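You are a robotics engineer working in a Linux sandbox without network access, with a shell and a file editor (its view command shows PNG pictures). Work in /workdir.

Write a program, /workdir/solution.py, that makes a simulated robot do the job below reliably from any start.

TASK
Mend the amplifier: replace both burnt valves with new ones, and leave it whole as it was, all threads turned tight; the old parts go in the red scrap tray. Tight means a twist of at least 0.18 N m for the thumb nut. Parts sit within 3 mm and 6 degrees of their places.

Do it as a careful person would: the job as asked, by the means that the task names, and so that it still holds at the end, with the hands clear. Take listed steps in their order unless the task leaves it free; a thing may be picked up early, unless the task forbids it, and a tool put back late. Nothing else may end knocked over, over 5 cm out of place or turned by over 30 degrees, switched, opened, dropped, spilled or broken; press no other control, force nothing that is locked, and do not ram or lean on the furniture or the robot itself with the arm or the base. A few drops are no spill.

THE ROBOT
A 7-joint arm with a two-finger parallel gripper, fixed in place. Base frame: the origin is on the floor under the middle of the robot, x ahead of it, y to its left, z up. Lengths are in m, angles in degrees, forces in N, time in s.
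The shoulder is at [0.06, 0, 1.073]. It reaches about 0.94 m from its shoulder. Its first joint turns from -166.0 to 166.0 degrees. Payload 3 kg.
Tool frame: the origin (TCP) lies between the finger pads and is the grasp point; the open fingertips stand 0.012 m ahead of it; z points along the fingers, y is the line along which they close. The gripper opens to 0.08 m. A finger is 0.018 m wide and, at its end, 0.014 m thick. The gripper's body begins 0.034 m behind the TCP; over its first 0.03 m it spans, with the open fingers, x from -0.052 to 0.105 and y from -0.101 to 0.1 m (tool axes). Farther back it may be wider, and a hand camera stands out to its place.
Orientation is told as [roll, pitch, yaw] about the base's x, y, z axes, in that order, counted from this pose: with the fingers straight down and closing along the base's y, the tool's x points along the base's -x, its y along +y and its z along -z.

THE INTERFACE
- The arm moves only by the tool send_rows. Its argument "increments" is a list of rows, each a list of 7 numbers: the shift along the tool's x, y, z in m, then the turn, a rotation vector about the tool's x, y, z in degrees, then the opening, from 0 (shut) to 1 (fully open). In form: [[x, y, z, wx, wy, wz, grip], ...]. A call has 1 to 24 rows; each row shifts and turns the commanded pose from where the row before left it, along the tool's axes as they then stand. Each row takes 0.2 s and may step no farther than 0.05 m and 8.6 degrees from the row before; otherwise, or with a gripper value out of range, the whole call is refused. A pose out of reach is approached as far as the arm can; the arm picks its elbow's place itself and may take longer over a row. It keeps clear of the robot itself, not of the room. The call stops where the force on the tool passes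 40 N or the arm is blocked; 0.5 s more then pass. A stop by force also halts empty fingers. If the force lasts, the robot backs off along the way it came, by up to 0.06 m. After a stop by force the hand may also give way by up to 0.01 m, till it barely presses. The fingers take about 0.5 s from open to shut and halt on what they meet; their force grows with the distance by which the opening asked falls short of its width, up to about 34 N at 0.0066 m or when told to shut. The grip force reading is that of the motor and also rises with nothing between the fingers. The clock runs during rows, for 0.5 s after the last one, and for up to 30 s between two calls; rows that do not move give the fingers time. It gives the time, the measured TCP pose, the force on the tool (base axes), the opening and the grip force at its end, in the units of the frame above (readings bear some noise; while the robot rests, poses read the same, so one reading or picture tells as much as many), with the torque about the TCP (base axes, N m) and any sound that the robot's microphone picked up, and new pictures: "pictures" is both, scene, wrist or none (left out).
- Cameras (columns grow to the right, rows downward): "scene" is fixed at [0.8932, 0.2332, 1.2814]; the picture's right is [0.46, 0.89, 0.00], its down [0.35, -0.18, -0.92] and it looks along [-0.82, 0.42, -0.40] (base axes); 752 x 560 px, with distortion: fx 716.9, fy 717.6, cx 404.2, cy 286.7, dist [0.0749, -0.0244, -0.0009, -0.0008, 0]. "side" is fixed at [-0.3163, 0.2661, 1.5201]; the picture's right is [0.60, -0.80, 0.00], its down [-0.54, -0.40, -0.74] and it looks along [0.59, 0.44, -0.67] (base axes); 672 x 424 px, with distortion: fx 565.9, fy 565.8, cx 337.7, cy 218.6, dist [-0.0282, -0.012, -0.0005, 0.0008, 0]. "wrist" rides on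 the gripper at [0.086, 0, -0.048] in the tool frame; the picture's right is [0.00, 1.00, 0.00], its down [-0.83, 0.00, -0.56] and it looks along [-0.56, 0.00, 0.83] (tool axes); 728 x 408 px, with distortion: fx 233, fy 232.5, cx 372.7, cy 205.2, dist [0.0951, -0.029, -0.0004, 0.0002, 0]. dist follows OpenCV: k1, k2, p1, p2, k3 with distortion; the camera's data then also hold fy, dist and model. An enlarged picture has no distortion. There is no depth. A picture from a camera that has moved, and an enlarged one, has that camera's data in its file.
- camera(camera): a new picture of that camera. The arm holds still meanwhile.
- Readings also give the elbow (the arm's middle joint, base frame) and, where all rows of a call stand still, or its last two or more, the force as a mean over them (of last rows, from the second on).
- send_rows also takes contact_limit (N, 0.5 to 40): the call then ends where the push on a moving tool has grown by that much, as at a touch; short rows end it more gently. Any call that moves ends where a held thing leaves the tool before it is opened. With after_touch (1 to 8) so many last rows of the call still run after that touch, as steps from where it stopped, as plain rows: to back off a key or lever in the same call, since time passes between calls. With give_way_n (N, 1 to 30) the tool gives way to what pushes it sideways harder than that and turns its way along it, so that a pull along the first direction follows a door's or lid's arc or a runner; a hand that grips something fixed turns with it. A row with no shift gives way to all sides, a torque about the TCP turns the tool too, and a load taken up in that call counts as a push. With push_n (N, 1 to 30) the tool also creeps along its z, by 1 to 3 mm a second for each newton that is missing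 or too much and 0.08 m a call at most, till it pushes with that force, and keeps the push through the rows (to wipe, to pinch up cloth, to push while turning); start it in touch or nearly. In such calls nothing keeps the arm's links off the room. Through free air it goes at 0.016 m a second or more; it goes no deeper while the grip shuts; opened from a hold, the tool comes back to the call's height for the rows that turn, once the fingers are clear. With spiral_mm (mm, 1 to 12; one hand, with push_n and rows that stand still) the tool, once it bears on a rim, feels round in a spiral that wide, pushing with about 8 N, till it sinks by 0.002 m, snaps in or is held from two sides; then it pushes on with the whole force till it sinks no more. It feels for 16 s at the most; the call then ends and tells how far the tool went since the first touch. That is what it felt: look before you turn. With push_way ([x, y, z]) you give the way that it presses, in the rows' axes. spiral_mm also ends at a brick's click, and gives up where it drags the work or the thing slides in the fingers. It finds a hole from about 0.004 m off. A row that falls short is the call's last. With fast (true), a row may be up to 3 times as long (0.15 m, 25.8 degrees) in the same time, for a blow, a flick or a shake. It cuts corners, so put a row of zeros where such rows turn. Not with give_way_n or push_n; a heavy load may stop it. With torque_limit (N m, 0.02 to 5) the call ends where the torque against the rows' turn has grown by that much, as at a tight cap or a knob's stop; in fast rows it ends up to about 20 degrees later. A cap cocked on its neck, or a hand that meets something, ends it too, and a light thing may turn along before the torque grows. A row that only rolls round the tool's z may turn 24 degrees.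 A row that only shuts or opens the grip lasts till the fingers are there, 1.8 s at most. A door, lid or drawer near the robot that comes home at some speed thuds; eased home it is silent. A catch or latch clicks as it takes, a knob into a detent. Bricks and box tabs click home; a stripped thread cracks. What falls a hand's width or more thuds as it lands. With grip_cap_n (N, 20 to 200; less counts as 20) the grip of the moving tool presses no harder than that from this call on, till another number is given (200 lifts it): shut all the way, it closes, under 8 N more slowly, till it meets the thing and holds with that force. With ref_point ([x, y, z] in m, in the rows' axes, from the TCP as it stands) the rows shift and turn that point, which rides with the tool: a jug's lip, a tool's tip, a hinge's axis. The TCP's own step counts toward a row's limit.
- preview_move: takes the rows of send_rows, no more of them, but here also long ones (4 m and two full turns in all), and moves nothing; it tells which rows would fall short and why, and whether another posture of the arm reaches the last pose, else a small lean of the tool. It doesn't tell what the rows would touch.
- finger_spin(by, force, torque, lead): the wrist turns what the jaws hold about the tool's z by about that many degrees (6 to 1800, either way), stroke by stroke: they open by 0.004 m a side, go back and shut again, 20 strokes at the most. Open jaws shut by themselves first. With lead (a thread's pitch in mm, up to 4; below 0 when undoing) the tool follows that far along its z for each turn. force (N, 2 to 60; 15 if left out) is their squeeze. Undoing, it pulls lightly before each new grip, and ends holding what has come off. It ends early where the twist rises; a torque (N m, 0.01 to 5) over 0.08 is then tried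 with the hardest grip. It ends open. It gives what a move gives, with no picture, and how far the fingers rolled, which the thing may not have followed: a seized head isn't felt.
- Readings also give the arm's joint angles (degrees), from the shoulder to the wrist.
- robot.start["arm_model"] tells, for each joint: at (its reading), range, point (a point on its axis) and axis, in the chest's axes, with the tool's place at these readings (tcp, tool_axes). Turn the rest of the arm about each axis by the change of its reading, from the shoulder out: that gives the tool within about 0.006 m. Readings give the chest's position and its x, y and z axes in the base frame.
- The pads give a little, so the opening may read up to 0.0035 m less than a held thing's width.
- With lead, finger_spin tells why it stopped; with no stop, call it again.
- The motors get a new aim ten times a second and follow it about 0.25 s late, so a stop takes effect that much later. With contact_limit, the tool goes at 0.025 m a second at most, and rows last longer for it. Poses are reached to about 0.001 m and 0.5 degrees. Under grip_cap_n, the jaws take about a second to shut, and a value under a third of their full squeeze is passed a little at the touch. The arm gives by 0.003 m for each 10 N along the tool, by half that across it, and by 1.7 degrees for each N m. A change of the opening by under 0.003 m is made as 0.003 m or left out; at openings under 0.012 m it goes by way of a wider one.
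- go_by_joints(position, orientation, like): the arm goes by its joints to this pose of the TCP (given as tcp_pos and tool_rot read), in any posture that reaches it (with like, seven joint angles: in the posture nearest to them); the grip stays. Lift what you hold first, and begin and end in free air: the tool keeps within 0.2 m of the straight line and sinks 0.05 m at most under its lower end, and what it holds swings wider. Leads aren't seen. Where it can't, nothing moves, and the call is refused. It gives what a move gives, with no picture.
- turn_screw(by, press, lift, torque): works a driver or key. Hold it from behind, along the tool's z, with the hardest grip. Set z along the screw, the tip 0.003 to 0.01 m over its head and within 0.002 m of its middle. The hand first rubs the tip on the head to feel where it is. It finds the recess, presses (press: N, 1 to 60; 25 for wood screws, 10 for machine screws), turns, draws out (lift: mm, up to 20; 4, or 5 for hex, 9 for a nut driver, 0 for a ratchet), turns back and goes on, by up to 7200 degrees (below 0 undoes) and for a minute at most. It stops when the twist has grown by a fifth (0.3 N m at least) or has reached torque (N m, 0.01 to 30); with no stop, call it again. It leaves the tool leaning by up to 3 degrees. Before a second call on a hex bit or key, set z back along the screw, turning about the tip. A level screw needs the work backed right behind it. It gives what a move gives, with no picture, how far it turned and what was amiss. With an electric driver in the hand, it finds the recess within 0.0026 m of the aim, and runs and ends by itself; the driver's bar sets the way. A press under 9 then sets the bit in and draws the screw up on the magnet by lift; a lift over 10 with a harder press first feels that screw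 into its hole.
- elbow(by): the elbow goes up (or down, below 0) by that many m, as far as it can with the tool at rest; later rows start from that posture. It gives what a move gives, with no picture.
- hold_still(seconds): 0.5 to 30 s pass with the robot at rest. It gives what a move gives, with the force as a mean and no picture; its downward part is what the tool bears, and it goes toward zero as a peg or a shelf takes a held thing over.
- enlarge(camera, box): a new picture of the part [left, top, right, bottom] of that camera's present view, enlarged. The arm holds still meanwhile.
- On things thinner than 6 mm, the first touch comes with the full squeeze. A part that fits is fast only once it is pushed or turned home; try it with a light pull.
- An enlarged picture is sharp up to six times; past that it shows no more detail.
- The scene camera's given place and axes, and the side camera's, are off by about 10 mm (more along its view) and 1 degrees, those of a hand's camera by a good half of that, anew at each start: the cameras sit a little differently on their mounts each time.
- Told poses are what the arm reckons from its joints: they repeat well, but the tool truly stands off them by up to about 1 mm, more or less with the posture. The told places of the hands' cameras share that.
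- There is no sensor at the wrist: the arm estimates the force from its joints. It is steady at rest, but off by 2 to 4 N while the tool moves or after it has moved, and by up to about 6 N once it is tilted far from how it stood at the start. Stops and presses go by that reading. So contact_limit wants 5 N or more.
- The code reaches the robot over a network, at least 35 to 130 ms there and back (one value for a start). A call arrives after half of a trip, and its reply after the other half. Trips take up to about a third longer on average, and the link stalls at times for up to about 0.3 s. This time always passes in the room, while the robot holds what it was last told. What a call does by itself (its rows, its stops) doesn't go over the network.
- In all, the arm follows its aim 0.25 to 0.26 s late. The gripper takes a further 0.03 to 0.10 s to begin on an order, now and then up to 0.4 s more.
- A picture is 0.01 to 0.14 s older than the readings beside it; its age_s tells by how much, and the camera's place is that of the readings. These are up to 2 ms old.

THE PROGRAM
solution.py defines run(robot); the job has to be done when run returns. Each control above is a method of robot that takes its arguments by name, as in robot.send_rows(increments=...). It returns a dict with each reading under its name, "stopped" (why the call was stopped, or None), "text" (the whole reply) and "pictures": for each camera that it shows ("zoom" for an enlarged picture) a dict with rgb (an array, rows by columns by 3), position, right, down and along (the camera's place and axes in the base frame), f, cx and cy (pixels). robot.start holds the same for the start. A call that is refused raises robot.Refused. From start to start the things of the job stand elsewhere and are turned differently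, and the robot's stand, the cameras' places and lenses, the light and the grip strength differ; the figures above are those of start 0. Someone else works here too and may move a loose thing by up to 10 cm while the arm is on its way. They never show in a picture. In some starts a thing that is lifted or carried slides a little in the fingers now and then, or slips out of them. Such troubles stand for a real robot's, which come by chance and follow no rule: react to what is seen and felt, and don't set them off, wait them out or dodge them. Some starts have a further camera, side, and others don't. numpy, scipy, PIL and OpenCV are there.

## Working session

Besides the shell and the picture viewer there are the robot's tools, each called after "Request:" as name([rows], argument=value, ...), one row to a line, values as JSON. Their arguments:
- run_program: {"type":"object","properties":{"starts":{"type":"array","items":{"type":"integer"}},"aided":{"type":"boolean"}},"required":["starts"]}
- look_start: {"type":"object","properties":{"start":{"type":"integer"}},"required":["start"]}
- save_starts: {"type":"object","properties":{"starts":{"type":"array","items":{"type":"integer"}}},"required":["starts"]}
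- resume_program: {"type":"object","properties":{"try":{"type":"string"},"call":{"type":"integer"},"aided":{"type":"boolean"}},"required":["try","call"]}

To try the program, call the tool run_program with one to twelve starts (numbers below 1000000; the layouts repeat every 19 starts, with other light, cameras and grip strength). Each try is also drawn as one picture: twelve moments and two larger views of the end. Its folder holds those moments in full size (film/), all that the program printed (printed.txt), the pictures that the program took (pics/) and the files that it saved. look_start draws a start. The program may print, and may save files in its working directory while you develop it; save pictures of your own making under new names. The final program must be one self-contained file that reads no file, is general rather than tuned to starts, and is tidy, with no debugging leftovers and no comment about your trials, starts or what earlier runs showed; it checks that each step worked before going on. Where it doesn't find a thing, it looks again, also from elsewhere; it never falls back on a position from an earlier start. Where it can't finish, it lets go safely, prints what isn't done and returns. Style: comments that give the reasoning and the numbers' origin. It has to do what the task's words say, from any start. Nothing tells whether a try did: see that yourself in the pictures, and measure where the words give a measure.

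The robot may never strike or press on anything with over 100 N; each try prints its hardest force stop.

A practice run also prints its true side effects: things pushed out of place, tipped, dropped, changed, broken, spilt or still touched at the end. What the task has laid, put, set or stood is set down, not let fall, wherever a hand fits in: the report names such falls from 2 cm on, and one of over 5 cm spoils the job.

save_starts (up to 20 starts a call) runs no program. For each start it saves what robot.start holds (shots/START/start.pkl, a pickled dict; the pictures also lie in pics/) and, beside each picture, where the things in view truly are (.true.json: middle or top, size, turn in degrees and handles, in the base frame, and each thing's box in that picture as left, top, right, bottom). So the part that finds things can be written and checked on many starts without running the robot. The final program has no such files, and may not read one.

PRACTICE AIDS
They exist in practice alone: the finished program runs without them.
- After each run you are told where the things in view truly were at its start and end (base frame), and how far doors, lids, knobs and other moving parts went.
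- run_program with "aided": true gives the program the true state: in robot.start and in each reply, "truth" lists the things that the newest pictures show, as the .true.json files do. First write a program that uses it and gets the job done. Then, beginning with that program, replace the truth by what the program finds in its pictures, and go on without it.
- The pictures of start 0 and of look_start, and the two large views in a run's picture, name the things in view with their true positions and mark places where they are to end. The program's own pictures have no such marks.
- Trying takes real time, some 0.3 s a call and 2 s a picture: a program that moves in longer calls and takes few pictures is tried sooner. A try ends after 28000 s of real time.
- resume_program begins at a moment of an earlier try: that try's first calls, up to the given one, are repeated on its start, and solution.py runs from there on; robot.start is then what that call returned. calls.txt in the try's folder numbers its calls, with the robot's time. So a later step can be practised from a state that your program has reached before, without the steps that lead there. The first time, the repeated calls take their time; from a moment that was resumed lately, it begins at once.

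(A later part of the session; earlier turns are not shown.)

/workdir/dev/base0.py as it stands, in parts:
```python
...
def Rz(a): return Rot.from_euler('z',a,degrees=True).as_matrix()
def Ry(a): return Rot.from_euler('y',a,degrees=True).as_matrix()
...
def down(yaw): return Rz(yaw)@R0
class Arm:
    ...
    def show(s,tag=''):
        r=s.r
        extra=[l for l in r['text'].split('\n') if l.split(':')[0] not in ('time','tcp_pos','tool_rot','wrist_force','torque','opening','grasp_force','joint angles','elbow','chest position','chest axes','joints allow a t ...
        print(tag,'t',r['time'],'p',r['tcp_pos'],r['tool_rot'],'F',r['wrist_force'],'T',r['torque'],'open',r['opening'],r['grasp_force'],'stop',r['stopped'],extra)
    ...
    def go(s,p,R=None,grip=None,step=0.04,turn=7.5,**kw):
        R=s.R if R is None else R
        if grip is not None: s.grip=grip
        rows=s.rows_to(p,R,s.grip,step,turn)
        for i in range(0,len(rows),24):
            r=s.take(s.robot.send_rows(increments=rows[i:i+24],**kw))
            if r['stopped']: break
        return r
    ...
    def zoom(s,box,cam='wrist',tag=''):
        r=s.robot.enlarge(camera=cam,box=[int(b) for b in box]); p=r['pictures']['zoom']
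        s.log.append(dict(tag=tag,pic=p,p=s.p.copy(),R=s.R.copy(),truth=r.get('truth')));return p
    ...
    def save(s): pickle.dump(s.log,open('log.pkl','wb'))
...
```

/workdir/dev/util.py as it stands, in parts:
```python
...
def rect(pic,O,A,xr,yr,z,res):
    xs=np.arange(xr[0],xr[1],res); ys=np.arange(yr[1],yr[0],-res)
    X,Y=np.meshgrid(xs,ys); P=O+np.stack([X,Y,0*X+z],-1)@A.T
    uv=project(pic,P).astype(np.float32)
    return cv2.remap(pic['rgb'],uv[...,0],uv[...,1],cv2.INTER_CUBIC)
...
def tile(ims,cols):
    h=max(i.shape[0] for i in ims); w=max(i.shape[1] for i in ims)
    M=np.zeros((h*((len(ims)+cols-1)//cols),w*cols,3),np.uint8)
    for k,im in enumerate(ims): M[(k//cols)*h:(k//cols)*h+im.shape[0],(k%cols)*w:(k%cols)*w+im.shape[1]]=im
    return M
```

```bash
cd /workdir; cut -c1-330 runs/007_start13/printed.txt | head -8; cd dev; cat > e5.py <<'EOF'
def run(robot):
    a=Arm(robot)
    # hand geometry: enlarge the hand in the scene camera from several sides
    sc=robot.start['pictures']['scene']
    P=np.array([0.45,0.25,1.06])
    d=P-sc['position']; az=np.degrees(np.arctan2(d[1],d[0]))
    def shot(P,half):
        d=P-sc['position']; z=d@sc['along']; u=sc['cx']+sc['f']*(d@sc['right'])/z; v=sc['cy']+sc['f']*(d@sc['down'])/z
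        h=half/z*sc['f']; a.zoom([max(0,u-h*1.34),max(0,v-h),u+h*1.34,v+h],'scene')
    el=np.degrees(np.arctan2(-d[2],np.hypot(d[0],d[1])))
    T=Rz(az)@Ry(el)@Rz(-az)
    for dy in (0,45,90,135,180):
        R=T@down(az+dy)
        a.go(P,R,0.5); a.go(P,R); a.show(); print(a.r['joint angles'])
        shot(P-R[:,2]*0.09,0.12)
        if dy in(0,90): shot(P-R[:,2]*0.015,0.04)
    a.save()
EOF
cat base0.py e5.py > ../solution.py
```

```text
lifted t 187.2 p [0.3151, 0.5123, 0.9336] [0.1, 0.7, -74.5] F [0.6, 1.4, -0.4] T [-0.34, 0.08, 0.1] open 0.0251 37.7 stop None []
nut down t 215.4 p [0.2474, 0.5137, 0.857] [5.6, -4.2, -31.4] F [0.4, -1.2, 0.7] T [-0.09, -0.02, 0.11] open 0.0251 37.9 stop stopped in row 12: the force on the tool changed by as much as was asked; the commanded pose now lies on the row's line, as far along as the tool got ['out of reach, approached as far as the arm can: row 
open t 216.3 p [0.2465, 0.5138, 0.8565] [5.6, -4.0, -31.1] F [-2.4, -0.1, -0.1] T [-0.06, 0.09, 0.27] open 0.0481 0.2 stop None ['mean force: [-1.7, -0.73, 0.41]', 'heard: snap']
at bar t 221.1 p [0.3154, 0.5129, 0.89] [0.0, 0.0, -45.2] F [1.4, -4.9, 24.7] T [-0.38, 0.17, 0.22] open 0.0481 0.1 stop None ['stops so far: 1, the hardest at 40 N']
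bar held t 221.8 p [0.3158, 0.5134, 0.8902] [-0.1, 0.0, -45.2] F [-0.6, 0.3, 0.3] T [-0.28, 0.06, 0.13] open 0.043 0.0 stop stopped in row 1: the force on the tool passed its limit at 40 N (the readings are from after the stop); the commanded pose is now the measured one ['mean force: [1.29, -5.68, 27.57]', 'stops so far: 2, the
bar up t 223.7 p [0.3146, 0.5121, 0.9203] [0.0, 0.0, -45.1] F [-0.1, -0.1, 0.2] T [-0.2, 0.05, 0.04] open 0.0062 0.0 stop None ['stops so far: 2, the hardest at 40 N']
bar down t 229.7 p [0.2093, 0.3641, 0.7521] [0.0, 0.0, -44.7] F [-0.5, -0.4, 1.7] T [-0.26, -0.07, 0.19] open 0.0 5.7 stop stopped in row 12: the force on the tool changed by as much as was asked; the commanded pose now lies on the row's line, as far along as the tool got ['stops so far: 2, the hardest at 40 N', "stopped in row 
open t 230.9 p [0.2096, 0.3642, 0.7523] [-0.4, 0.3, -45.1] F [0.0, 0.1, 1.7] T [-0.35, -0.04, 0.07] open 0.0481 0.0 stop None ['mean force: [-0.29, 0.03, 1.74]', 'stops so far: 2, the hardest at 40 N']
```

Request:
run_program(starts=[12])

```text
start 12: the program ran to its end; ended at 13 s after 17 calls; force stops 0; side effects: none; picture: runs/008_start12/film.png
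truly, at the start (base frame, m): retainer bar middle [0.492, 0.407, 0.874], turned -45.0 degrees; power valve middle [0.742, 0.295, 0.755], turned -146.0 degrees; power valve middle [0.762, 0.17, 0.756], turned 77.0 degrees; thumb nut middle [0.491, 0.407, 0.885], turned -45.0 degrees; burnt valve middle [0.465, 0.433, 0.829], turned -45.0 degrees; burnt valve middle [0.518, 0.38, 0.829], turned -45.0 degrees; red scrap tray top [0.608, 0.115, 0.744], turned 142.0 degrees; amplifier chassis middle [0.516, 0.431, 0.815], turned -45.0 degrees; scrap tray middle [0.608, 0.115, 0.756], turned -38.0 degrees
truly, at the end (base frame, m): retainer bar middle [0.492, 0.407, 0.874], turned -45.0 degrees; power valve middle [0.742, 0.295, 0.755], turned -146.0 degrees; power valve middle [0.762, 0.17, 0.756], turned 77.0 degrees; thumb nut middle [0.491, 0.407, 0.885], turned -45.0 degrees; burnt valve middle [0.465, 0.433, 0.829], turned -45.0 degrees; burnt valve middle [0.518, 0.38, 0.829], turned -45.0 degrees; red scrap tray top [0.608, 0.115, 0.744], turned 142.0 degrees; amplifier chassis middle [0.516, 0.431, 0.815], turned -45.0 degrees; scrap tray middle [0.608, 0.115, 0.756], turned -38.0 degrees; valve holder middle [0.723, 0.249, 0.752], turned -45.0 degrees; leaflet middle [0.756, 0.459, 0.882], turned -44.0 degrees
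 t 1.7 p [0.4502, 0.2499, 1.0603] [0.4, 6.5, -6.0] F [1.2, 0.0, -1.7] T [-0.14, 0.35, -0.01] open 0.0402 0.0 stop None []
[35.9, -11.0, -4.6, 131.7, 3.7, 64.3, 35.7]
 t 4.5 p [0.4499, 0.2508, 1.0601] [5.2, 4.9, 38.8] F [0.8, -0.2, 0.5] T [0.07, 0.32, 0.15] open 0.0402 0.0 stop None []
[38.7, -10.6, -7.2, 131.2, 3.5, 64.9, -8.6]
 t 7.3 p [0.4503, 0.2499, 1.0601] [6.8, -0.2, 84.0] F [0.4, 0.0, -0.6] T [0.08, 0.01, 0.1] open 0.0402 0.1 stop None []
[41.4, -10.9, -9.8, 131.4, 2.7, 64.5, -53.6]
 t 10.0 p [0.4504, 0.2498, 1.0601] [4.6, -5.1, 128.8] F [1.6, -0.1, 0.2] T [0.03, 0.24, 0.11] open 0.0402 0.0 stop None []
[44.2, -11.1, -12.6, 131.5, 2.3, 64.5, -98.1]
 t 12.6 p [0.4501, 0.2502, 1.0596] [0.2, -6.9, 173.7] F [-3.1, -0.7, -0.3] T [0.09, -0.16, 0.18] open 0.0402 0.0 stop None []
[50.5, -11.1, -18.5, 131.2, 0.8, 64.9, -141.6]
```

```bash
cd /workdir/dev; python3 -c "
from util import *
log=pickle.load(open('../runs/008_start12/log.pkl','rb'))
ims=[]
for k,(i,ax,big) in enumerate([(0,1,1),(1,1,0),(3,0,1),(4,0,0),(6,1,1),(2,1,1)]):
    l=log[i]; R=l['R']; p=l['p']
    A=np.stack([R[:,ax],-R[:,2],np.cross(R[:,ax],-R[:,2])],1)
    if i==2: A=np.stack([R@[.707,.707,0],-R[:,2],np.cross(R@[.707,.707,0],-R[:,2])],1)
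    xr,yr,res=((-0.14,0.14),(-0.03,0.21),0.0004) if big else ((-0.056,0.056),(-0.025,0.071),0.00016)
    im=rect(l['pic'],p,A,xr,yr,0,res).copy()
    st=0.02 if big else 0.01
    for x in np.arange(-0.14,0.141,st):
        u=int((x-xr[0])/res); cv2.line(im,(u,0),(u,2000),(0,255,0) if abs(x)<1e-6 else (255,255,0),1); cv2.putText(im,str(int(round(x*1000))),(u+2,12),0,0.4,(0,0,255),1)
    for y in np.arange(-0.02,0.21,st):
        v=int((yr[1]-y)/res); cv2.line(im,(0,v),(2000,v),(0,255,0) if abs(y)<1e-6 else (255,255,0),1); cv2.putText(im,str(int(round(-y*1000))),(2,v-2),0,0.4,(0,0,255),1)
    ims.append(im)
save('../pics/a.png',tile(ims,2))
"
```

```text
(no output)
```

View /workdir/pics/a.png

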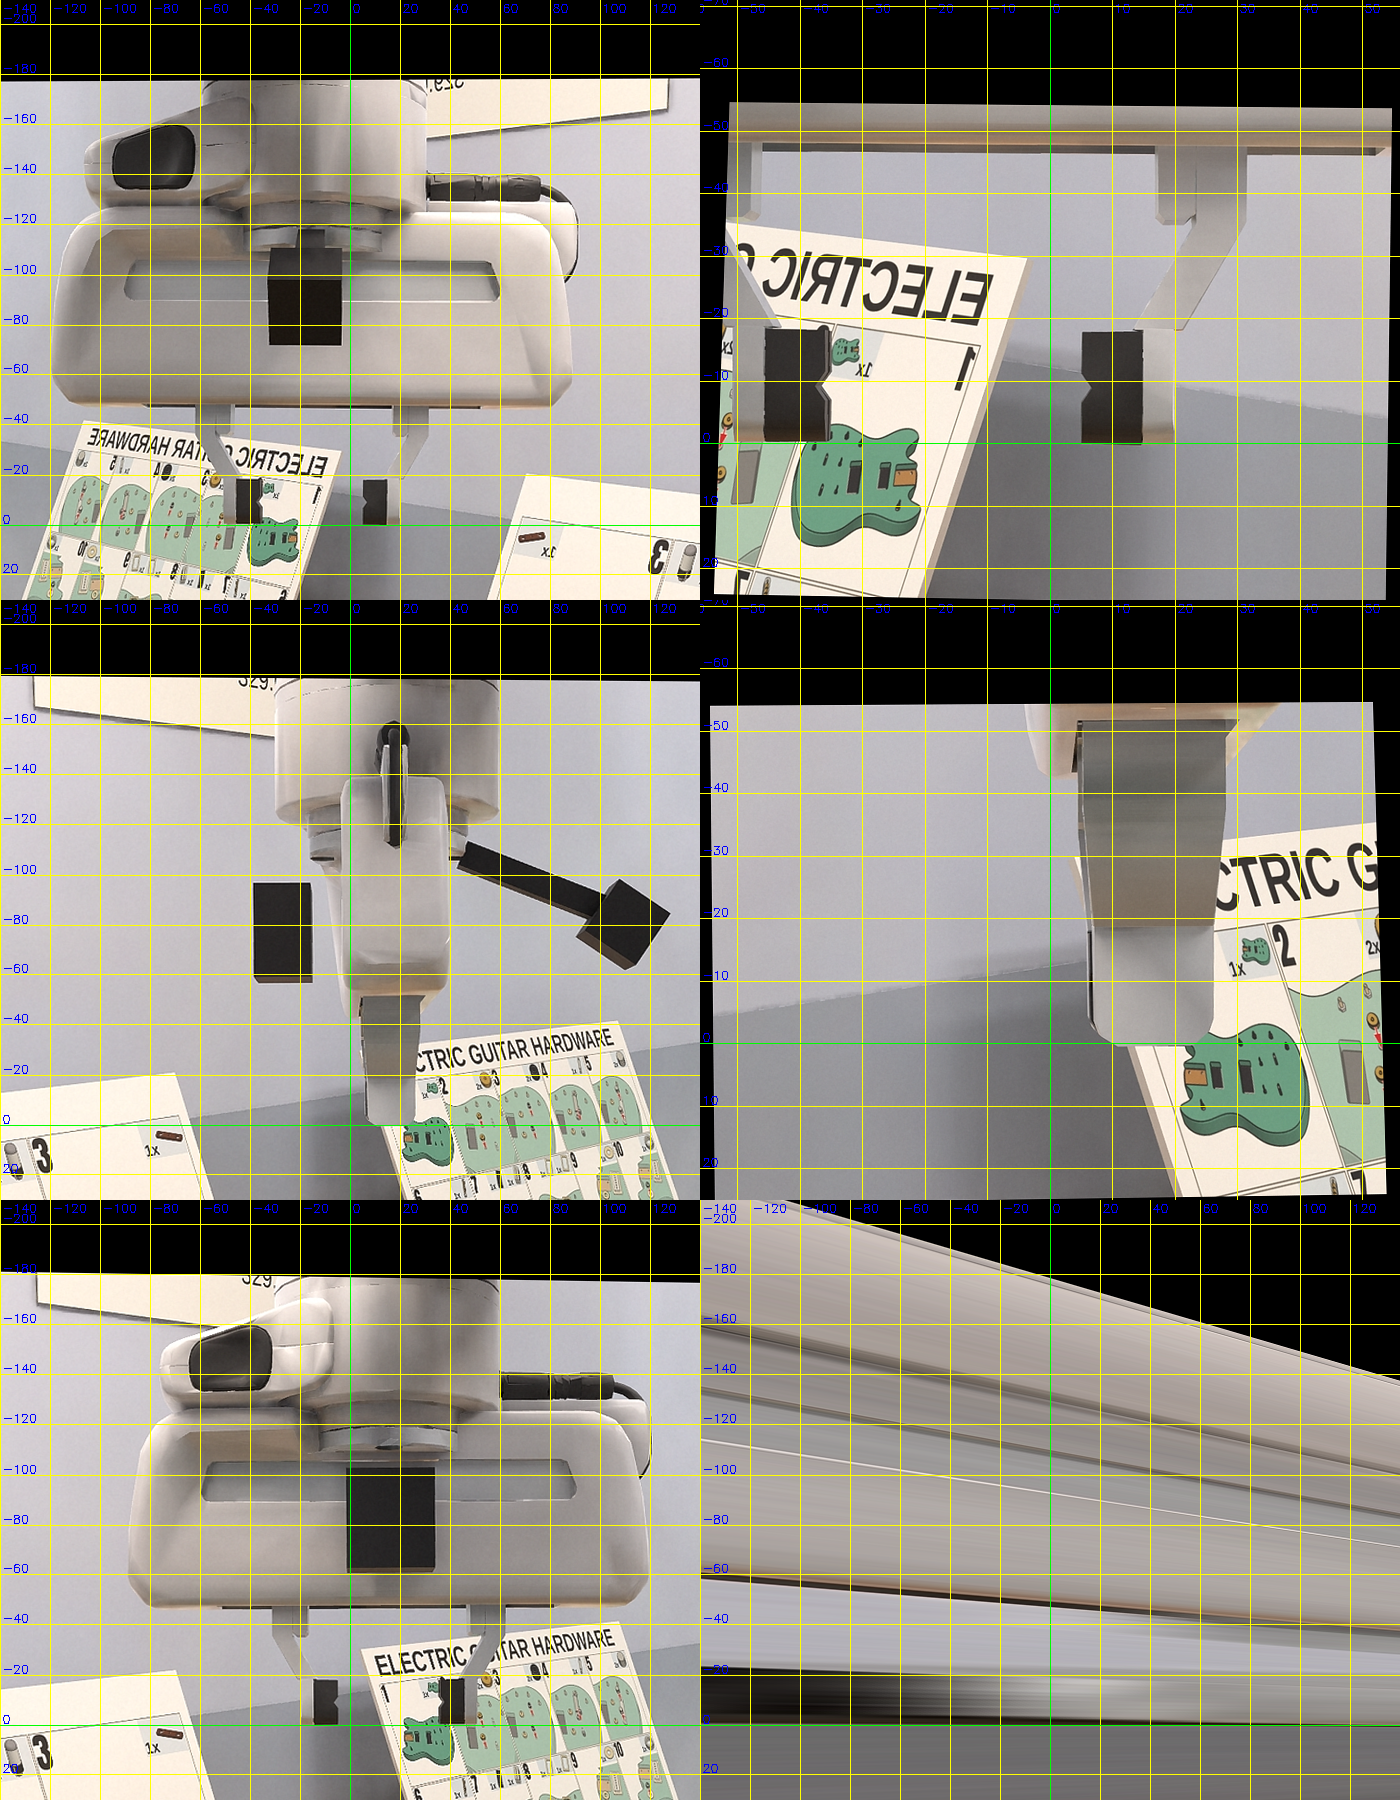

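```bash
cd /workdir/dev; cat > p10_geom.py <<'EOF'
import cv2
import numpy as np
from scipy import ndimage
from scipy.spatial.transform import Rotation

UP = np.array([0.0, 0.0, 1.0])
FINGERS_DOWN = np.diag([-1.0, 1.0, -1.0])      # the tool's axes at roll = pitch = yaw = 0


class GiveUp(Exception):
    """A step failed for good; the message says what was wrong."""


# ---------------------------------------------------------------------------------------------
# Geometry. Lengths are in m, angles in degrees. A pose is a pair (position, rotation matrix).
# ---------------------------------------------------------------------------------------------

def unit(v):
    v = np.asarray(v, float)
    return v / np.maximum(np.linalg.norm(v, axis=-1, keepdims=True), 1e-12)


def turn(axis, angle):
    return Rotation.from_rotvec(np.multiply.outer(angle, unit(axis)), degrees=True).as_matrix()


def rot_x(angle):
    return turn([1, 0, 0], angle)


def rot_y(angle):
    return turn([0, 1, 0], angle)


def rot_z(angle):
    return turn(UP, angle)


def rotvec(R):
    return Rotation.from_matrix(R).as_rotvec(degrees=True)


def from_rotvec(w):
    return Rotation.from_rotvec(w, degrees=True).as_matrix()


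def wrap(angle, centre=0.0):
    return (angle - centre + 180.0) % 360.0 - 180.0 + centre


def heading(v):
    return np.degrees(np.arctan2(v[..., 1], v[..., 0]))


def direction(yaw, pitch=0.0):
    yaw, pitch = np.radians(yaw), np.radians(pitch)
    return np.array([np.cos(yaw) * np.cos(pitch), np.sin(yaw) * np.cos(pitch), np.sin(pitch)])


def angle_between(a, b):
    return np.degrees(np.arccos(np.clip(np.sum(unit(a) * unit(b), -1), -1, 1)))


def swing(a, b):
    """The smallest rotation that takes the direction a to b."""
    return turn(np.cross(a, b), angle_between(a, b))


def down(yaw):
    """The tool pointing straight down; its camera sits on the side opposite to the yaw."""
    return rot_z(yaw) @ FINGERS_DOWN


def lean_and_twist(R):
    """Split a tool rotation into a lean from straight down (rotation vector) and a yaw."""
    lean = swing(-UP, R[:, 2])
    return rotvec(lean), heading(-(lean.T @ R)[:, 0])

EOF
cat > p20_arm.py <<'EOF'

# ---------------------------------------------------------------------------------------------
# The arm: kinematics from the robot's own model, and straight moves made of rows.
# ---------------------------------------------------------------------------------------------

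class Kinematics:
    def __init__(self, start):
        model = start["arm_model"]
        chest, axes = np.array(start["chest position"]), np.array(start["chest axes"]).T
        self.at = np.array(model["at"], float)
        self.low, self.high = np.array(model["range"], float).T
        self.points = chest + np.array(model["point"]) @ axes.T
        self.axes = unit(np.array(model["axis"]) @ axes.T)
        self.tcp = chest + axes @ model["tcp"]
        self.tool = Rotation.from_matrix(axes @ np.array(model["tool_axes"]).T).as_matrix()
        self.shoulder = self.points[0]

    def forward(self, q):
        """Tool poses, and each joint's point and axis, for many sets of joint angles."""
        R, t = np.tile(np.eye(3), (len(q), 1, 1)), np.zeros((len(q), 3))
        points, axes = [], []
        for j in range(7):
            points.append(R @ self.points[j] + t)
            axes.append(R @ self.axes[j])
            R = R @ turn(self.axes[j], q[:, j] - self.at[j])
            t = points[-1] - R @ self.points[j]
        return R @ self.tcp + t, R @ self.tool, np.stack(points, 1), np.stack(axes, 1)

    def azimuth(self, p):
        return heading(p - self.shoulder)

    def natural(self, p, R):
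        """The elbow-up posture to start a search from. Joint 7 undoes the yaw against the reach."""
        azimuth = self.azimuth(p - 0.2 * R[:, 2])
        middle = (self.low[6] + self.high[6]) / 2
        twist = wrap(azimuth - lean_and_twist(R)[1], middle)
        return np.array([azimuth, 25.0, 0.0, 100.0, 0.0, 55.0, twist])

    def solve(self, p, R):
        """Joint angles for many poses, and which of the poses are reached with some reserve."""
        p, R = np.reshape(p, (-1, 3)), np.reshape(R, (-1, 3, 3))
        rest = np.array([self.natural(*pose) for pose in zip(p, R)])
        low, high = self.low + 8.0, self.high - 8.0
        low[3] = ELBOW_STRAIGHTEST
        q = np.clip(rest, low, high)
        for step in range(40):
            tcp, tool, points, axes = self.forward(q)
            error = np.hstack([p - tcp, 0.2 * np.radians(rotvec(R @ tool.transpose(0, 2, 1)))])
            J = np.concatenate([np.cross(axes, tcp[:, None] - points), 0.2 * axes], 2)
            JT = J.transpose(0, 2, 1)
            inverse = J @ np.linalg.inv(JT @ J + 1e-4 * np.eye(6))
            # Early on, the spare freedom is used to keep the elbow up (joint 3 near zero).
            wish = np.radians(rest - q) * [0, 0, 0.3 * (step < 20), 0, 0, 0, 0]
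            move = wish + np.einsum("nij,nj->ni", inverse,
                                    error - np.einsum("nij,nj->ni", JT, wish))
            move *= np.minimum(1.0, 0.35 / np.abs(move).max(1, keepdims=True).clip(1e-9))
            q = np.clip(q + np.degrees(move), low, high)
        return q, np.linalg.norm(error, axis=1) < 0.001


ELBOW_STRAIGHTEST = 38.0    # the arm is stretched out at 27 degrees; this leaves it about 3 mm
FULL_OPENING = 0.08


class Arm:
    def __init__(self, robot):
        self.robot = robot
        self.kin = Kinematics(robot.start)
        self.asked_opening = min(robot.start["opening"], FULL_OPENING)
        self.note(robot.start)

    def note(self, reply):
        self.reply = reply
        self.p = np.array(reply["tcp_pos"], float)
        self.R = Rotation.from_euler("xyz", reply["tool_rot"], degrees=True).as_matrix() @ FINGERS_DOWN
        self.q = np.array(reply["joint angles"], float)
        self.force = np.array(reply["wrist_force"], float)
        self.opening = reply["opening"]
        return reply

    def send(self, steps, **options):
        """Send rows of six numbers, with the present grip. Returns why they stopped, if they did."""
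        rows = [[*map(float, step), self.asked_opening / FULL_OPENING] for step in steps]
        for first in range(0, len(rows), 24):
            reply = self.note(self.robot.send_rows(increments=rows[first:first + 24], **options))
            if reply["stopped"]:
                return reply["stopped"]
            if "out of reach" in reply["text"]:
                return "out of reach"
        return None

    def set_opening(self, opening, **options):
        self.asked_opening = float(np.clip(opening, 0.0, FULL_OPENING))
        return self.send([np.zeros(6)], **options)

    def twist_now(self):
        """The tool's yaw, unwrapped the way that joint 7 is wound."""
        return wrap(lean_and_twist(self.R)[1], self.kin.azimuth(self.p) - self.q[6])

    def path(self, poses, step=0.035, angle=7.5, start=None):
        """Close poses along straight legs. The wrist turns the way that avoids its end stop."""
        p0, R0 = start or (self.p, self.R)
        lean0, twist0 = lean_and_twist(R0)
        twist0 = self.twist_now() if start is None else wrap(twist0, self.twist_middle(p0))
        out = []
        for p1, R1 in poses:
            lean1, twist1 = lean_and_twist(R1)
            near = abs(wrap(twist1 - twist0)) < 5.0
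            twist1 = wrap(twist1, twist0 if near else self.twist_middle(p1))
            sweep = np.linalg.norm(lean1 - lean0) + abs(twist1 - twist0)
            count = int(max(1, np.ceil(np.linalg.norm(p1 - p0) / step), np.ceil(sweep / angle)))
            for s in np.arange(1, count + 1) / count:
                lean, twist = lean0 + s * (lean1 - lean0), twist0 + s * (twist1 - twist0)
                out.append((p0 + s * (p1 - p0), from_rotvec(lean) @ down(twist)))
            p0, lean0, twist0 = p1, lean1, twist1
        return out

    def twist_middle(self, p):
        return self.kin.azimuth(p) - (self.kin.low[6] + self.kin.high[6]) / 2

    def steps(self, path):
        poses = [(self.p, self.R)] + path
        return [np.concatenate([R0.T @ (p1 - p0), rotvec(R0.T @ R1)])
                for (p0, R0), (p1, R1) in zip(poses, poses[1:])]

    def move(self, p, R=None, step=0.035, **options):
        goal = (np.asarray(p, float), self.R if R is None else R)
        return self.send(self.steps(self.path([goal], step)), **options)

    def settle(self, p, R):
        """Trim away the millimetre or so that joint friction leaves after a move."""
        for _ in range(3):
            if np.linalg.norm(p - self.p) < 0.0004 and np.linalg.norm(rotvec(self.R.T @ R)) < 0.3:
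                break
            self.move(p, R)

    def shift(self, by, step=0.002, **options):
        """Shift the commanded pose (base axes). Unlike move, this keeps up a push or a pull."""
        count = int(max(1, np.ceil(np.linalg.norm(by) / step - 1e-6)))
        return self.send([np.concatenate([self.R.T @ by / count, np.zeros(3)])] * count, **options)

EOF
cat > dbg.py <<'EOF'

import pickle
LOG=[]
def say(*a):
    with open('log.txt','a') as f: print(*a,file=f)
def show(a,tag=''):
    r=a.reply
    extra=[l[:150] for l in r['text'].split('\n') if l.split(':')[0] not in ('time','tcp_pos','tool_rot','wrist_force','torque','opening','grasp_force','joint angles','elbow','chest position','chest axes','joints allow a turn about the tool\'s z of','mean force','stops so far','stopped')]
    say(tag,'t',r['time'],r['tcp_pos'],r['tool_rot'],'F',r['wrist_force'],'T',r['torque'],'open',r['opening'],r['grasp_force'],'q',np.round(a.q).astype(int).tolist(),extra)
def rec(a,r,key,tag):
    p=r['pictures'][key]; LOG.append(dict(tag=tag,pic=p,p=a.p.copy(),R=a.R.copy(),truth=r.get('truth'))); pickle.dump(LOG,open('log.pkl','wb')); return r
def pic(a,cam='wrist',tag=''): return rec(a,a.robot.camera(camera=cam),cam,tag)
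def zoom_at(a,P,k=4,tag=''):
    c=a.R.T@(np.array(P)-a.p)-np.array([0.086,0,-0.048])
    z=c@[-0.5626,0,0.8267]; u=372.7+233*c[1]/z; v=205.2+233*(c@[-0.8267,0,-0.5626])/z
    w,h=364/k,204/k
    u=np.clip(u,w,728-w);v=np.clip(v,h,408-h)
    return rec(a,a.robot.enlarge(camera='wrist',box=[int(b) for b in [u-w,v-h,u+w,v+h]]),'zoom',tag)
def zoom_fixed(a,cam,P,half,tag=''):
    sc=CAMS[cam]
    d=P-sc['position']; z=d@sc['along']; u=sc['cx']+sc['f']*(d@sc['right'])/z; v=sc['cy']+sc['f']*(d@sc['down'])/z
    h=half/z*sc['f']
    return rec(a,a.robot.enlarge(camera=cam,box=[int(b) for b in [max(0,u-h*1.34),max(0,v-h),u+h*1.34,v+h]]),'zoom',tag)
def truth(r,name): return [t for t in r['truth'] if t['name']==name]
def tell(r,*names):
    for n in names:
        for t in truth(r,n): say('   ',n,t['centre'],t['yaw'],t['tilt'])
CAMS={}
EOF
cat > e6.py <<'EOF'
def run(robot):
    a=Arm(robot); a.asked_opening=0
    CAMS['scene']=robot.camera(camera='scene')['pictures']['scene']
    nut=np.array([0.3149,0.5127,0.885]); yaw=-45
    A=rot_z(yaw); O=np.array([nut[0],nut[1],0.74])
    W=lambda x,y,z: O+A@[x,y,z]
    R=down(yaw+90)
    a.shift(UP*0.03,0.01);show(a,'lifted')
    a.move(W(0,0,0.2),R); show(a,'turned'); zoom_at(a,W(0,0,0.17),3)
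    a.move(W(-0.09,-0.15,0.2),R)
    a.move(W(-0.09,-0.15,0.025),R)
    a.move(W(-0.09,-0.15,0.005),R,step=0.002,contact_limit=6);show(a,'nut down')
    a.set_opening(0.045);show(a,'open')
    a.move(W(-0.09,-0.15,0.2),R)
    R2=down(yaw)
    a.move(W(0,0,0.22),R2); a.set_opening(0.048)
    a.move(W(0,0,0.139),R2,step=0.02);a.settle(W(0,0,0.139),R2);show(a,'at bar')
    a.set_opening(0,grip_cap_n=20);show(a,'bar held')
    zoom_at(a,W(0,0,0.13),2.2)
    a.move(W(0,0,0.18),R2,step=0.005);show(a,'bar up')
    zoom_at(a,W(0,0,0.13),2.2)
    a.move(W(0.03,-0.18,0.18),R2)
    a.move(W(0.03,-0.18,0.03),R2)
    a.move(W(0.03,-0.18,0.005),R2,step=0.002,contact_limit=6);show(a,'bar down')
    a.set_opening(0.048);show(a,'open')
    a.move(W(0.03,-0.18,0.2),R2)
    R3=down(yaw+135)
    a.move(W(0.038,0,0.2),R3); a.set_opening(0.042)
    a.move(W(0.038,0,0.119),R3,step=0.02);a.settle(W(0.038,0,0.119),R3);show(a,'at valve')
    a.set_opening(0,grip_cap_n=200);show(a,'valve held')
    zoom_at(a,W(0.038,0,0.09),2.2)
    for k in range(8):
        a.shift(UP*0.003,0.001);show(a,'pull')
    a.move(W(0.038,0,0.16),R3,step=0.005);show(a,'up')
    zoom_at(a,W(0.038,0,0.09),2.5); r=zoom_at(a,W(0.038,0,0.06),6); zoom_fixed(a,'scene',W(0.038,0,0.09),0.06)
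    tell(r,'burnt valve','thumb nut','retainer bar','amplifier chassis')
EOF
cat p10_geom.py p20_arm.py dbg.py e6.py > ../solution.py
```

```text
(no output)
```

Request:
resume_program(try="runs/006_start13", call=8, aided=true)

```text
start 13: the program ran to its end; ended at 246 s after 45 calls; force stops 0; side effects: amp burnt1 is still touched; picture: runs/009_start13/film.png
truly, at the start (base frame, m): retainer bar middle [0.315, 0.513, 0.874], turned -45.0 degrees; power valve middle [0.623, 0.362, 0.761], turned -2.0 degrees; power valve middle [0.505, 0.333, 0.755], turned 36.0 degrees; thumb nut middle [0.315, 0.513, 0.885], turned -45.0 degrees; burnt valve middle [0.288, 0.54, 0.829], turned -45.0 degrees; burnt valve middle [0.342, 0.486, 0.829], turned -45.0 degrees; red scrap tray top [0.426, 0.249, 0.744], turned 138.0 degrees; switch washer middle [0.523, 0.093, 0.756], turned -45.0 degrees; scrap tray middle [0.426, 0.249, 0.756], turned -42.0 degrees; switch nut middle [0.56, 0.057, 0.758], turned -45.0 degrees; small pickup ring middle [0.592, 0.097, 0.757], turned 45.0 degrees; large pickup ring middle [0.64, 0.145, 0.757], turned 45.0 degrees; switch tip middle [0.591, 0.025, 0.756], turned -45.0 degrees; parts board middle [0.648, 0.153, 0.749], turned -45.0 degrees
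truly, at the end (base frame, m): retainer bar middle [0.209, 0.364, 0.744], turned -45.0 degrees; power valve middle [0.623, 0.362, 0.761], turned -2.0 degrees; power valve middle [0.505, 0.333, 0.755], turned 36.0 degrees; thumb nut middle [0.145, 0.471, 0.747], turned -50.0 degrees; burnt valve middle [0.288, 0.54, 0.829], turned -45.0 degrees; burnt valve middle [0.342, 0.486, 0.871], turned -45.0 degrees; red scrap tray top [0.426, 0.249, 0.744], turned 138.0 degrees; amplifier chassis middle [0.339, 0.537, 0.815], turned -45.0 degrees; leaflet middle [0.539, 0.611, 0.882], turned -44.0 degrees; valve holder middle [0.52, 0.383, 0.752], turned -44.0 degrees; scrap tray middle [0.426, 0.249, 0.756], turned -42.0 degrees; duster middle [0.152, 0.854, 0.757], its own corners [[0.063, 0.849, 0.741], [0.097, 0.788, 0.75], [0.246, 0.921, 0.741], [0.131, 0.937, 0.742]], 26% lying open
```

```bash
cd /workdir; cut -c1-200 runs/009_start13/log.txt; cat > dev/logpics.py <<'EOF'
import sys
from util import *
log=pickle.load(open(glob.glob(f'/workdir/runs/{sys.argv[1]}*/log.pkl')[0],'rb'))
idx=eval(sys.argv[2]) if len(sys.argv)>2 else range(len(log))
W=int(sys.argv[3]) if len(sys.argv)>3 else 728
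ims=[]
for i in idx:
    im=log[i]['pic']['rgb']; s=min(W/im.shape[1],W*0.5605/im.shape[0])
    im=cv2.resize(im,None,fx=s,fy=s,interpolation=cv2.INTER_AREA).copy(); cv2.putText(im,f"{i} {log[i].get('tag','')}",(4,18),0,0.6,(255,255,0),2); ims.append(im)
save('/workdir/pics/a.png',tile(ims,max(1,1500//W)))
print(len(log))
EOF
cd dev; python3 logpics.py 009 "[0,1,2,4,5,6]"
```

```text
lifted t 187.1 [0.3148, 0.5125, 0.9335] [0.1, 0.7, -74.5] F [0.7, 1.5, -0.5] T [-0.3, 0.07, 0.04] open 0.0251 37.7 q [-1, 35, 68, 120, -41, 53, -195] []
turned t 194.9 [0.3148, 0.5125, 0.941] [0.0, -0.2, 45.5] F [0.9, -0.7, 0.0] T [0.03, 0.26, -0.01] open 0.0251 37.8 q [34, 16, 30, 121, -11, 45, 26] []
nut down t 200.3 [0.1449, 0.4713, 0.7548] [0.0, 0.1, 44.7] F [-0.2, -0.2, 0.8] T [-0.17, 0.07, 0.11] open 0.0251 37.5 q [54, 30, 20, 137, -34, 18, 60] ["stopped in row 7: the force on the tool changed
open t 201.3 [0.145, 0.4713, 0.7547] [0.0, 0.1, 44.7] F [0.0, -0.3, 0.6] T [-0.15, 0.05, 0.1] open 0.0451 0.1 q [54, 30, 20, 137, -34, 18, 60] []
at bar t 211.0 [0.3156, 0.5124, 0.8789] [0.2, 0.1, -45.3] F [0.6, -1.7, 0.4] T [0.14, 0.04, 0.09] open 0.0481 0.1 q [40, 22, 24, 122, -14, 38, 118] []
bar held t 212.7 [0.3155, 0.5123, 0.8788] [0.2, 0.1, -45.3] F [0.4, -1.8, 0.4] T [0.12, 0.02, 0.11] open 0.0313 19.3 q [40, 22, 24, 122, -14, 38, 118] []
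bar up t 215.1 [0.3149, 0.5126, 0.921] [0.2, 0.1, -45.2] F [0.6, -1.4, 1.3] T [-0.03, 0.09, -0.09] open 0.0313 18.9 q [38, 17, 26, 122, -11, 43, 116] []
bar down t 221.5 [0.2091, 0.364, 0.7526] [0.1, 0.0, -45.0] F [-0.9, -0.2, 0.4] T [-0.18, -0.04, 0.21] open 0.0313 18.8 q [73, 22, -3, 154, 12, 5, 104] ["stopped in row 11: the force on the tool change
open t 222.4 [0.2091, 0.3641, 0.7525] [-0.1, 0.0, -44.9] F [-1.1, -0.4, 0.6] T [-0.2, 0.0, 0.14] open 0.0483 0.1 q [73, 22, -3, 154, 12, 5, 104] []
at valve t 233.4 [0.342, 0.4859, 0.859] [0.2, 0.3, 90.1] F [0.6, 0.3, 0.7] T [-0.13, 0.19, 0.08] open 0.0432 0.0 q [77, 22, -17, 124, 11, 35, -38] []
valve held t 234.4 [0.342, 0.4856, 0.8588] [-0.1, 0.0, 90.0] F [0.3, 0.2, 0.8] T [-0.06, 0.04, -0.02] open 0.0274 38.8 q [77, 22, -17, 125, 11, 34, -38] ['heard: pop']
pull t 235.7 [0.3418, 0.4856, 0.862] [-0.1, 0.0, 90.1] F [1.2, 0.6, 0.5] T [-0.11, 0.12, -0.08] open 0.0274 39.2 q [78, 22, -17, 125, 11, 35, -38] []
pull t 236.9 [0.342, 0.4859, 0.8658] [-0.1, -0.1, 90.1] F [0.9, 0.7, 0.4] T [-0.09, 0.11, -0.09] open 0.0274 38.9 q [78, 21, -17, 125, 11, 35, -38] []
pull t 238.1 [0.342, 0.4859, 0.8685] [-0.1, 0.0, 90.1] F [1.2, 1.1, 0.3] T [-0.13, 0.11, -0.06] open 0.0274 38.3 q [78, 21, -18, 125, 10, 36, -38] []
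pull t 239.2 [0.3418, 0.4858, 0.8715] [-0.1, 0.0, 90.1] F [1.1, 1.2, 0.7] T [-0.18, 0.03, -0.06] open 0.0274 38.6 q [78, 20, -18, 125, 10, 36, -37] []
pull t 240.4 [0.3421, 0.4859, 0.8742] [-0.1, 0.0, 90.1] F [1.4, 1.0, 1.3] T [-0.15, 0.06, -0.06] open 0.0274 39.2 q [78, 20, -18, 125, 10, 36, -37] []
pull t 241.6 [0.3419, 0.4857, 0.8773] [-0.1, 0.0, 90.1] F [1.3, 0.6, 1.1] T [-0.2, 0.11, -0.01] open 0.0274 39.3 q [78, 20, -18, 125, 10, 37, -37] []
pull t 242.8 [0.3417, 0.4861, 0.8805] [-0.1, 0.0, 90.1] F [1.7, 0.4, 1.2] T [-0.16, 0.12, -0.03] open 0.0274 38.9 q [78, 19, -18, 125, 10, 37, -37] []
pull t 244.0 [0.342, 0.4859, 0.8831] [-0.1, 0.0, 90.1] F [1.1, 0.1, 1.1] T [-0.1, -0.02, -0.04] open 0.0274 39.5 q [78, 19, -18, 125, 10, 37, -37] []
up t 245.4 [0.3416, 0.4859, 0.9008] [-0.1, -0.1, 90.0] F [0.8, 1.1, -1.1] T [-0.25, 0.07, -0.1] open 0.0274 38.8 q [78, 17, -18, 125, 8, 39, -36] []
    burnt valve [0.288, 0.54, 0.829] -45.0 0
    burnt valve [0.342, 0.486, 0.871] -45.0 0
    thumb nut [0.145, 0.471, 0.747] -50.0 0
    retainer bar [0.209, 0.364, 0.744] -45.0 0
    amplifier chassis [0.339, 0.537, 0.815] -45.0 0
7
```

View /workdir/pics/a.png

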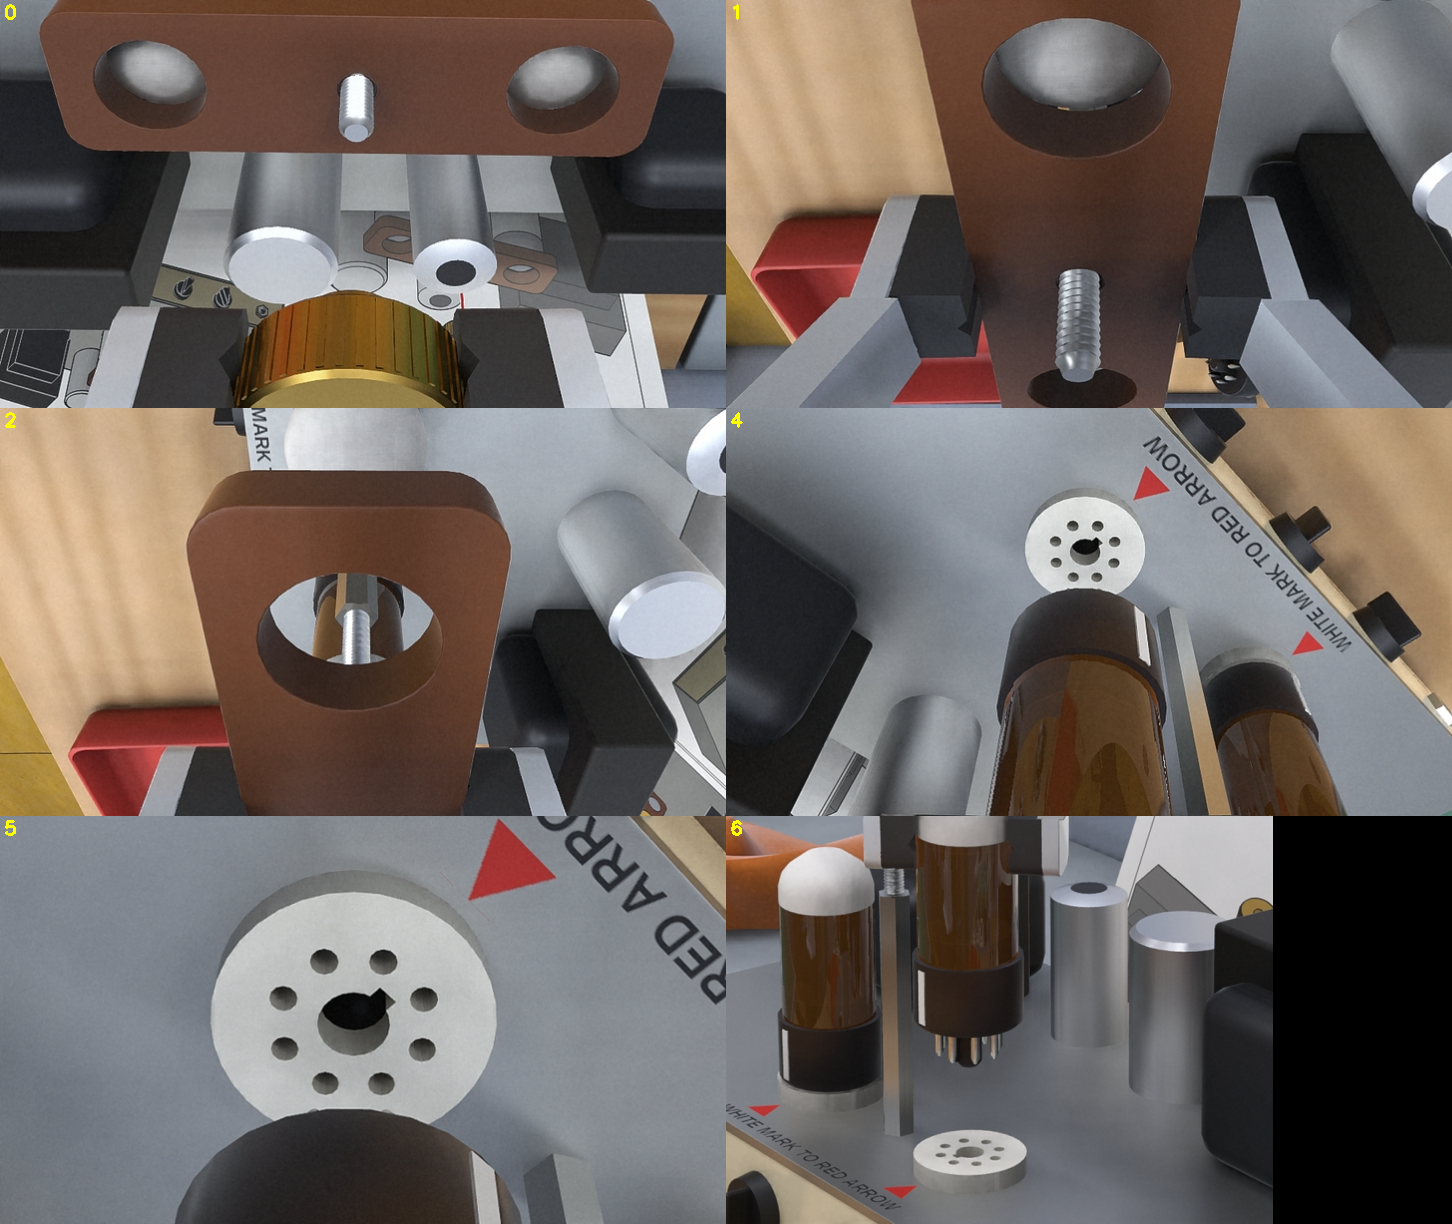

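```bash
cd /workdir/dev; tail -6 ../runs/009_start13/calls.txt; cat > e7.py <<'EOF'
def run(robot):
    a=Arm(robot); a.asked_opening=0
    CAMS['scene']=robot.camera(camera='scene')['pictures']['scene']
    nut=np.array([0.3149,0.5127,0.885]); yaw=-45
    A=rot_z(yaw); O=np.array([nut[0],nut[1],0.74])
    W=lambda x,y,z: O+A@[x,y,z]
    def at(dy,z,dx=0): 
        a.move(W(0.038+dx,0,z),down(yaw+135+dy),step=0.01); a.settle(W(0.038+dx,0,z),down(yaw+135+dy))
    def touch(tag,lim=6):
        a.shift(-UP*(a.p[2]-0.855),0.001,contact_limit=lim); show(a,tag)
    at(0,0.15)
    for dy in (90,67,22,12):
        at(dy,0.138); touch(f'touch {dy}')
        if dy==67:
            zoom_fixed(a,'scene',W(0.038,0,0.09),0.06)
            a.set_opening(0.042); show(a,'open'); a.note(robot.hold_still(seconds=3)); r=zoom_fixed(a,'scene',W(0.038,0,0.09),0.06); tell(r,'burnt valve')
            a.set_opening(0.0); show(a,'shut')
        a.shift(UP*(0.878-a.p[2])); show(a,'up')
    at(0,0.138,0.003); touch('off 3');  a.shift(UP*(0.878-a.p[2])); 
    at(0,0.138,0.0015); touch('off 1.5'); a.shift(UP*(0.878-a.p[2])); show(a,'up')
    at(0,0.138); touch('right')
    for k in range(5):
        a.shift(-UP*0.002,0.001); show(a,'push')
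    a.set_opening(0.042); show(a,'open')
    r=zoom_fixed(a,'scene',W(0.038,0,0.09),0.06); tell(r,'burnt valve')
EOF
cat p10_geom.py p20_arm.py dbg.py e7.py > ../solution.py
```

```text
48 242.8 s send_rows
49 244.0 s send_rows
50 245.4 s send_rows
51 245.5 s enlarge
52 245.6 s enlarge
53 245.7 s enlarge
```

Request:
resume_program(try="runs/009_start13", call=45, aided=true)

```text
start 13: the program ran to its end; ended at 309 s after 57 calls; force stops 0; side effects: none; picture: runs/010_start13/film.png
truly, at the start (base frame, m): retainer bar middle [0.315, 0.513, 0.874], turned -45.0 degrees; power valve middle [0.623, 0.362, 0.761], turned -2.0 degrees; power valve middle [0.505, 0.333, 0.755], turned 36.0 degrees; thumb nut middle [0.315, 0.513, 0.885], turned -45.0 degrees; burnt valve middle [0.288, 0.54, 0.829], turned -45.0 degrees; burnt valve middle [0.342, 0.486, 0.829], turned -45.0 degrees; red scrap tray top [0.426, 0.249, 0.744], turned 138.0 degrees; switch washer middle [0.523, 0.093, 0.756], turned -45.0 degrees; scrap tray middle [0.426, 0.249, 0.756], turned -42.0 degrees; switch nut middle [0.56, 0.057, 0.758], turned -45.0 degrees; small pickup ring middle [0.592, 0.097, 0.757], turned 45.0 degrees; large pickup ring middle [0.64, 0.145, 0.757], turned 45.0 degrees; switch tip middle [0.591, 0.025, 0.756], turned -45.0 degrees; parts board middle [0.648, 0.153, 0.749], turned -45.0 degrees
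truly, at the end (base frame, m): retainer bar middle [0.209, 0.364, 0.744], turned -45.0 degrees; power valve middle [0.623, 0.362, 0.761], turned -2.0 degrees; power valve middle [0.505, 0.333, 0.755], turned 36.0 degrees; thumb nut middle [0.145, 0.471, 0.747], turned -50.0 degrees; burnt valve middle [0.288, 0.539, 0.829], turned -45.0 degrees; burnt valve middle [0.342, 0.486, 0.83], turned -45.0 degrees; red scrap tray top [0.426, 0.249, 0.744], turned 138.0 degrees; amplifier chassis middle [0.339, 0.537, 0.815], turned -45.0 degrees; leaflet middle [0.539, 0.611, 0.882], turned -44.0 degrees; valve holder middle [0.52, 0.383, 0.752], turned -44.0 degrees; scrap tray middle [0.426, 0.249, 0.756], turned -42.0 degrees; duster middle [0.152, 0.854, 0.757], its own corners [[0.063, 0.849, 0.741], [0.097, 0.788, 0.75], [0.246, 0.921, 0.741], [0.131, 0.937, 0.742]], 26% lying open; switch washer middle [0.523, 0.093, 0.756], turned -45.0 degrees
```

```bash
cd /workdir/dev; cut -c1-230 ../runs/010*/log.txt | sed 's/ T \[[^]]*\]//; s/ q \[[^]]*\]//'; python3 logpics.py 010 "range(3)" 500
```

```text
touch 90 t 251.3 [0.3416, 0.4856, 0.8709] [-0.4, 0.1, 179.8] F [0.6, 0.1, 0.2] open 0.0274 39.0 ["stopped in row 11: the force on the tool changed by as much as was asked; the
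up t 252.7 [0.3418, 0.4856, 0.878] [-0.4, 0.1, 179.8] F [0.4, 0.3, -0.9] open 0.0274 38.7 []
touch 67 t 259.4 [0.3414, 0.4853, 0.871] [-0.4, -0.2, 156.8] F [0.7, 0.0, 1.1] open 0.0274 38.6 ["stopped in row 12: the force on the tool changed by as much as was asked; the c
open t 260.4 [0.3414, 0.4853, 0.871] [-0.4, -0.2, 156.8] F [0.8, -0.2, 0.6] open 0.0423 0.1 []
    burnt valve [0.288, 0.54, 0.829] -45.0 0
    burnt valve [0.34, 0.49, 0.84] 21.0 7
shut t 265.6 [0.3414, 0.4854, 0.871] [-0.4, -0.2, 156.8] F [0.8, -0.1, 0.6] open 0.0274 39.0 []
up t 267.0 [0.3415, 0.4853, 0.8775] [-0.4, -0.2, 156.8] F [0.4, 0.2, 0.2] open 0.0274 39.3 []
touch 22 t 274.3 [0.3415, 0.4864, 0.8707] [0.1, 0.4, 112.2] F [-1.1, 0.6, -0.2] open 0.0274 39.1 ["stopped in row 12: the force on the tool changed by as much as was asked; t
up t 275.7 [0.3415, 0.486, 0.878] [0.1, 0.4, 112.3] F [-0.2, 0.3, -0.4] open 0.0274 38.7 []
touch 12 t 281.4 [0.3417, 0.4859, 0.871] [0.1, -0.1, 102.1] F [0.4, 0.6, 0.9] open 0.0274 39.5 ["stopped in row 12: the force on the tool changed by as much as was asked; the 
up t 282.7 [0.3416, 0.4852, 0.878] [0.0, -0.1, 102.1] F [0.8, -0.2, -0.6] open 0.0274 38.8 []
off 3 t 288.6 [0.3441, 0.4846, 0.8734] [0.1, -0.2, 89.9] F [0.7, -0.7, 0.4] open 0.0274 38.9 ["stopped in row 9: the force on the tool changed by as much as was asked; the com
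off 1.5 t 295.2 [0.3434, 0.4855, 0.8733] [0.0, 0.3, 89.9] F [0.6, 0.1, 0.8] open 0.0274 39.0 ["stopped in row 9: the force on the tool changed by as much as was asked; the com
up t 296.4 [0.3432, 0.4854, 0.878] [0.0, 0.3, 89.9] F [1.0, 0.3, -0.7] open 0.0274 38.8 []
right t 302.0 [0.3424, 0.4859, 0.873] [-0.4, 0.2, 89.9] F [0.4, -0.7, 0.5] open 0.0274 39.7 ["stopped in row 9: the force on the tool changed by as much as was asked; the comm
push t 303.0 [0.3413, 0.4857, 0.8714] [-0.1, -0.2, 90.0] F [0.3, 1.5, 1.5] open 0.0274 39.4 []
push t 304.0 [0.3413, 0.4858, 0.8691] [-0.2, -0.3, 90.0] F [0.2, 2.2, -0.5] open 0.0274 39.0 []
push t 305.0 [0.3414, 0.4856, 0.8666] [-0.1, -0.2, 90.0] F [-0.8, 1.5, -0.2] open 0.0274 38.7 []
push t 306.0 [0.3412, 0.4858, 0.8662] [-0.1, -0.1, 90.0] F [-0.2, 0.0, 1.0] open 0.0274 38.7 []
push t 307.0 [0.3414, 0.4859, 0.8658] [0.1, 0.0, 90.0] F [-1.7, -1.6, 6.1] open 0.0274 39.3 []
open t 308.4 [0.3414, 0.4857, 0.8657] [0.1, -0.1, 90.0] F [1.0, -0.3, -0.4] open 0.0423 0.1 []
    burnt valve [0.288, 0.539, 0.829] -45.0 0
    burnt valve [0.342, 0.486, 0.83] -45.0 0
3
```

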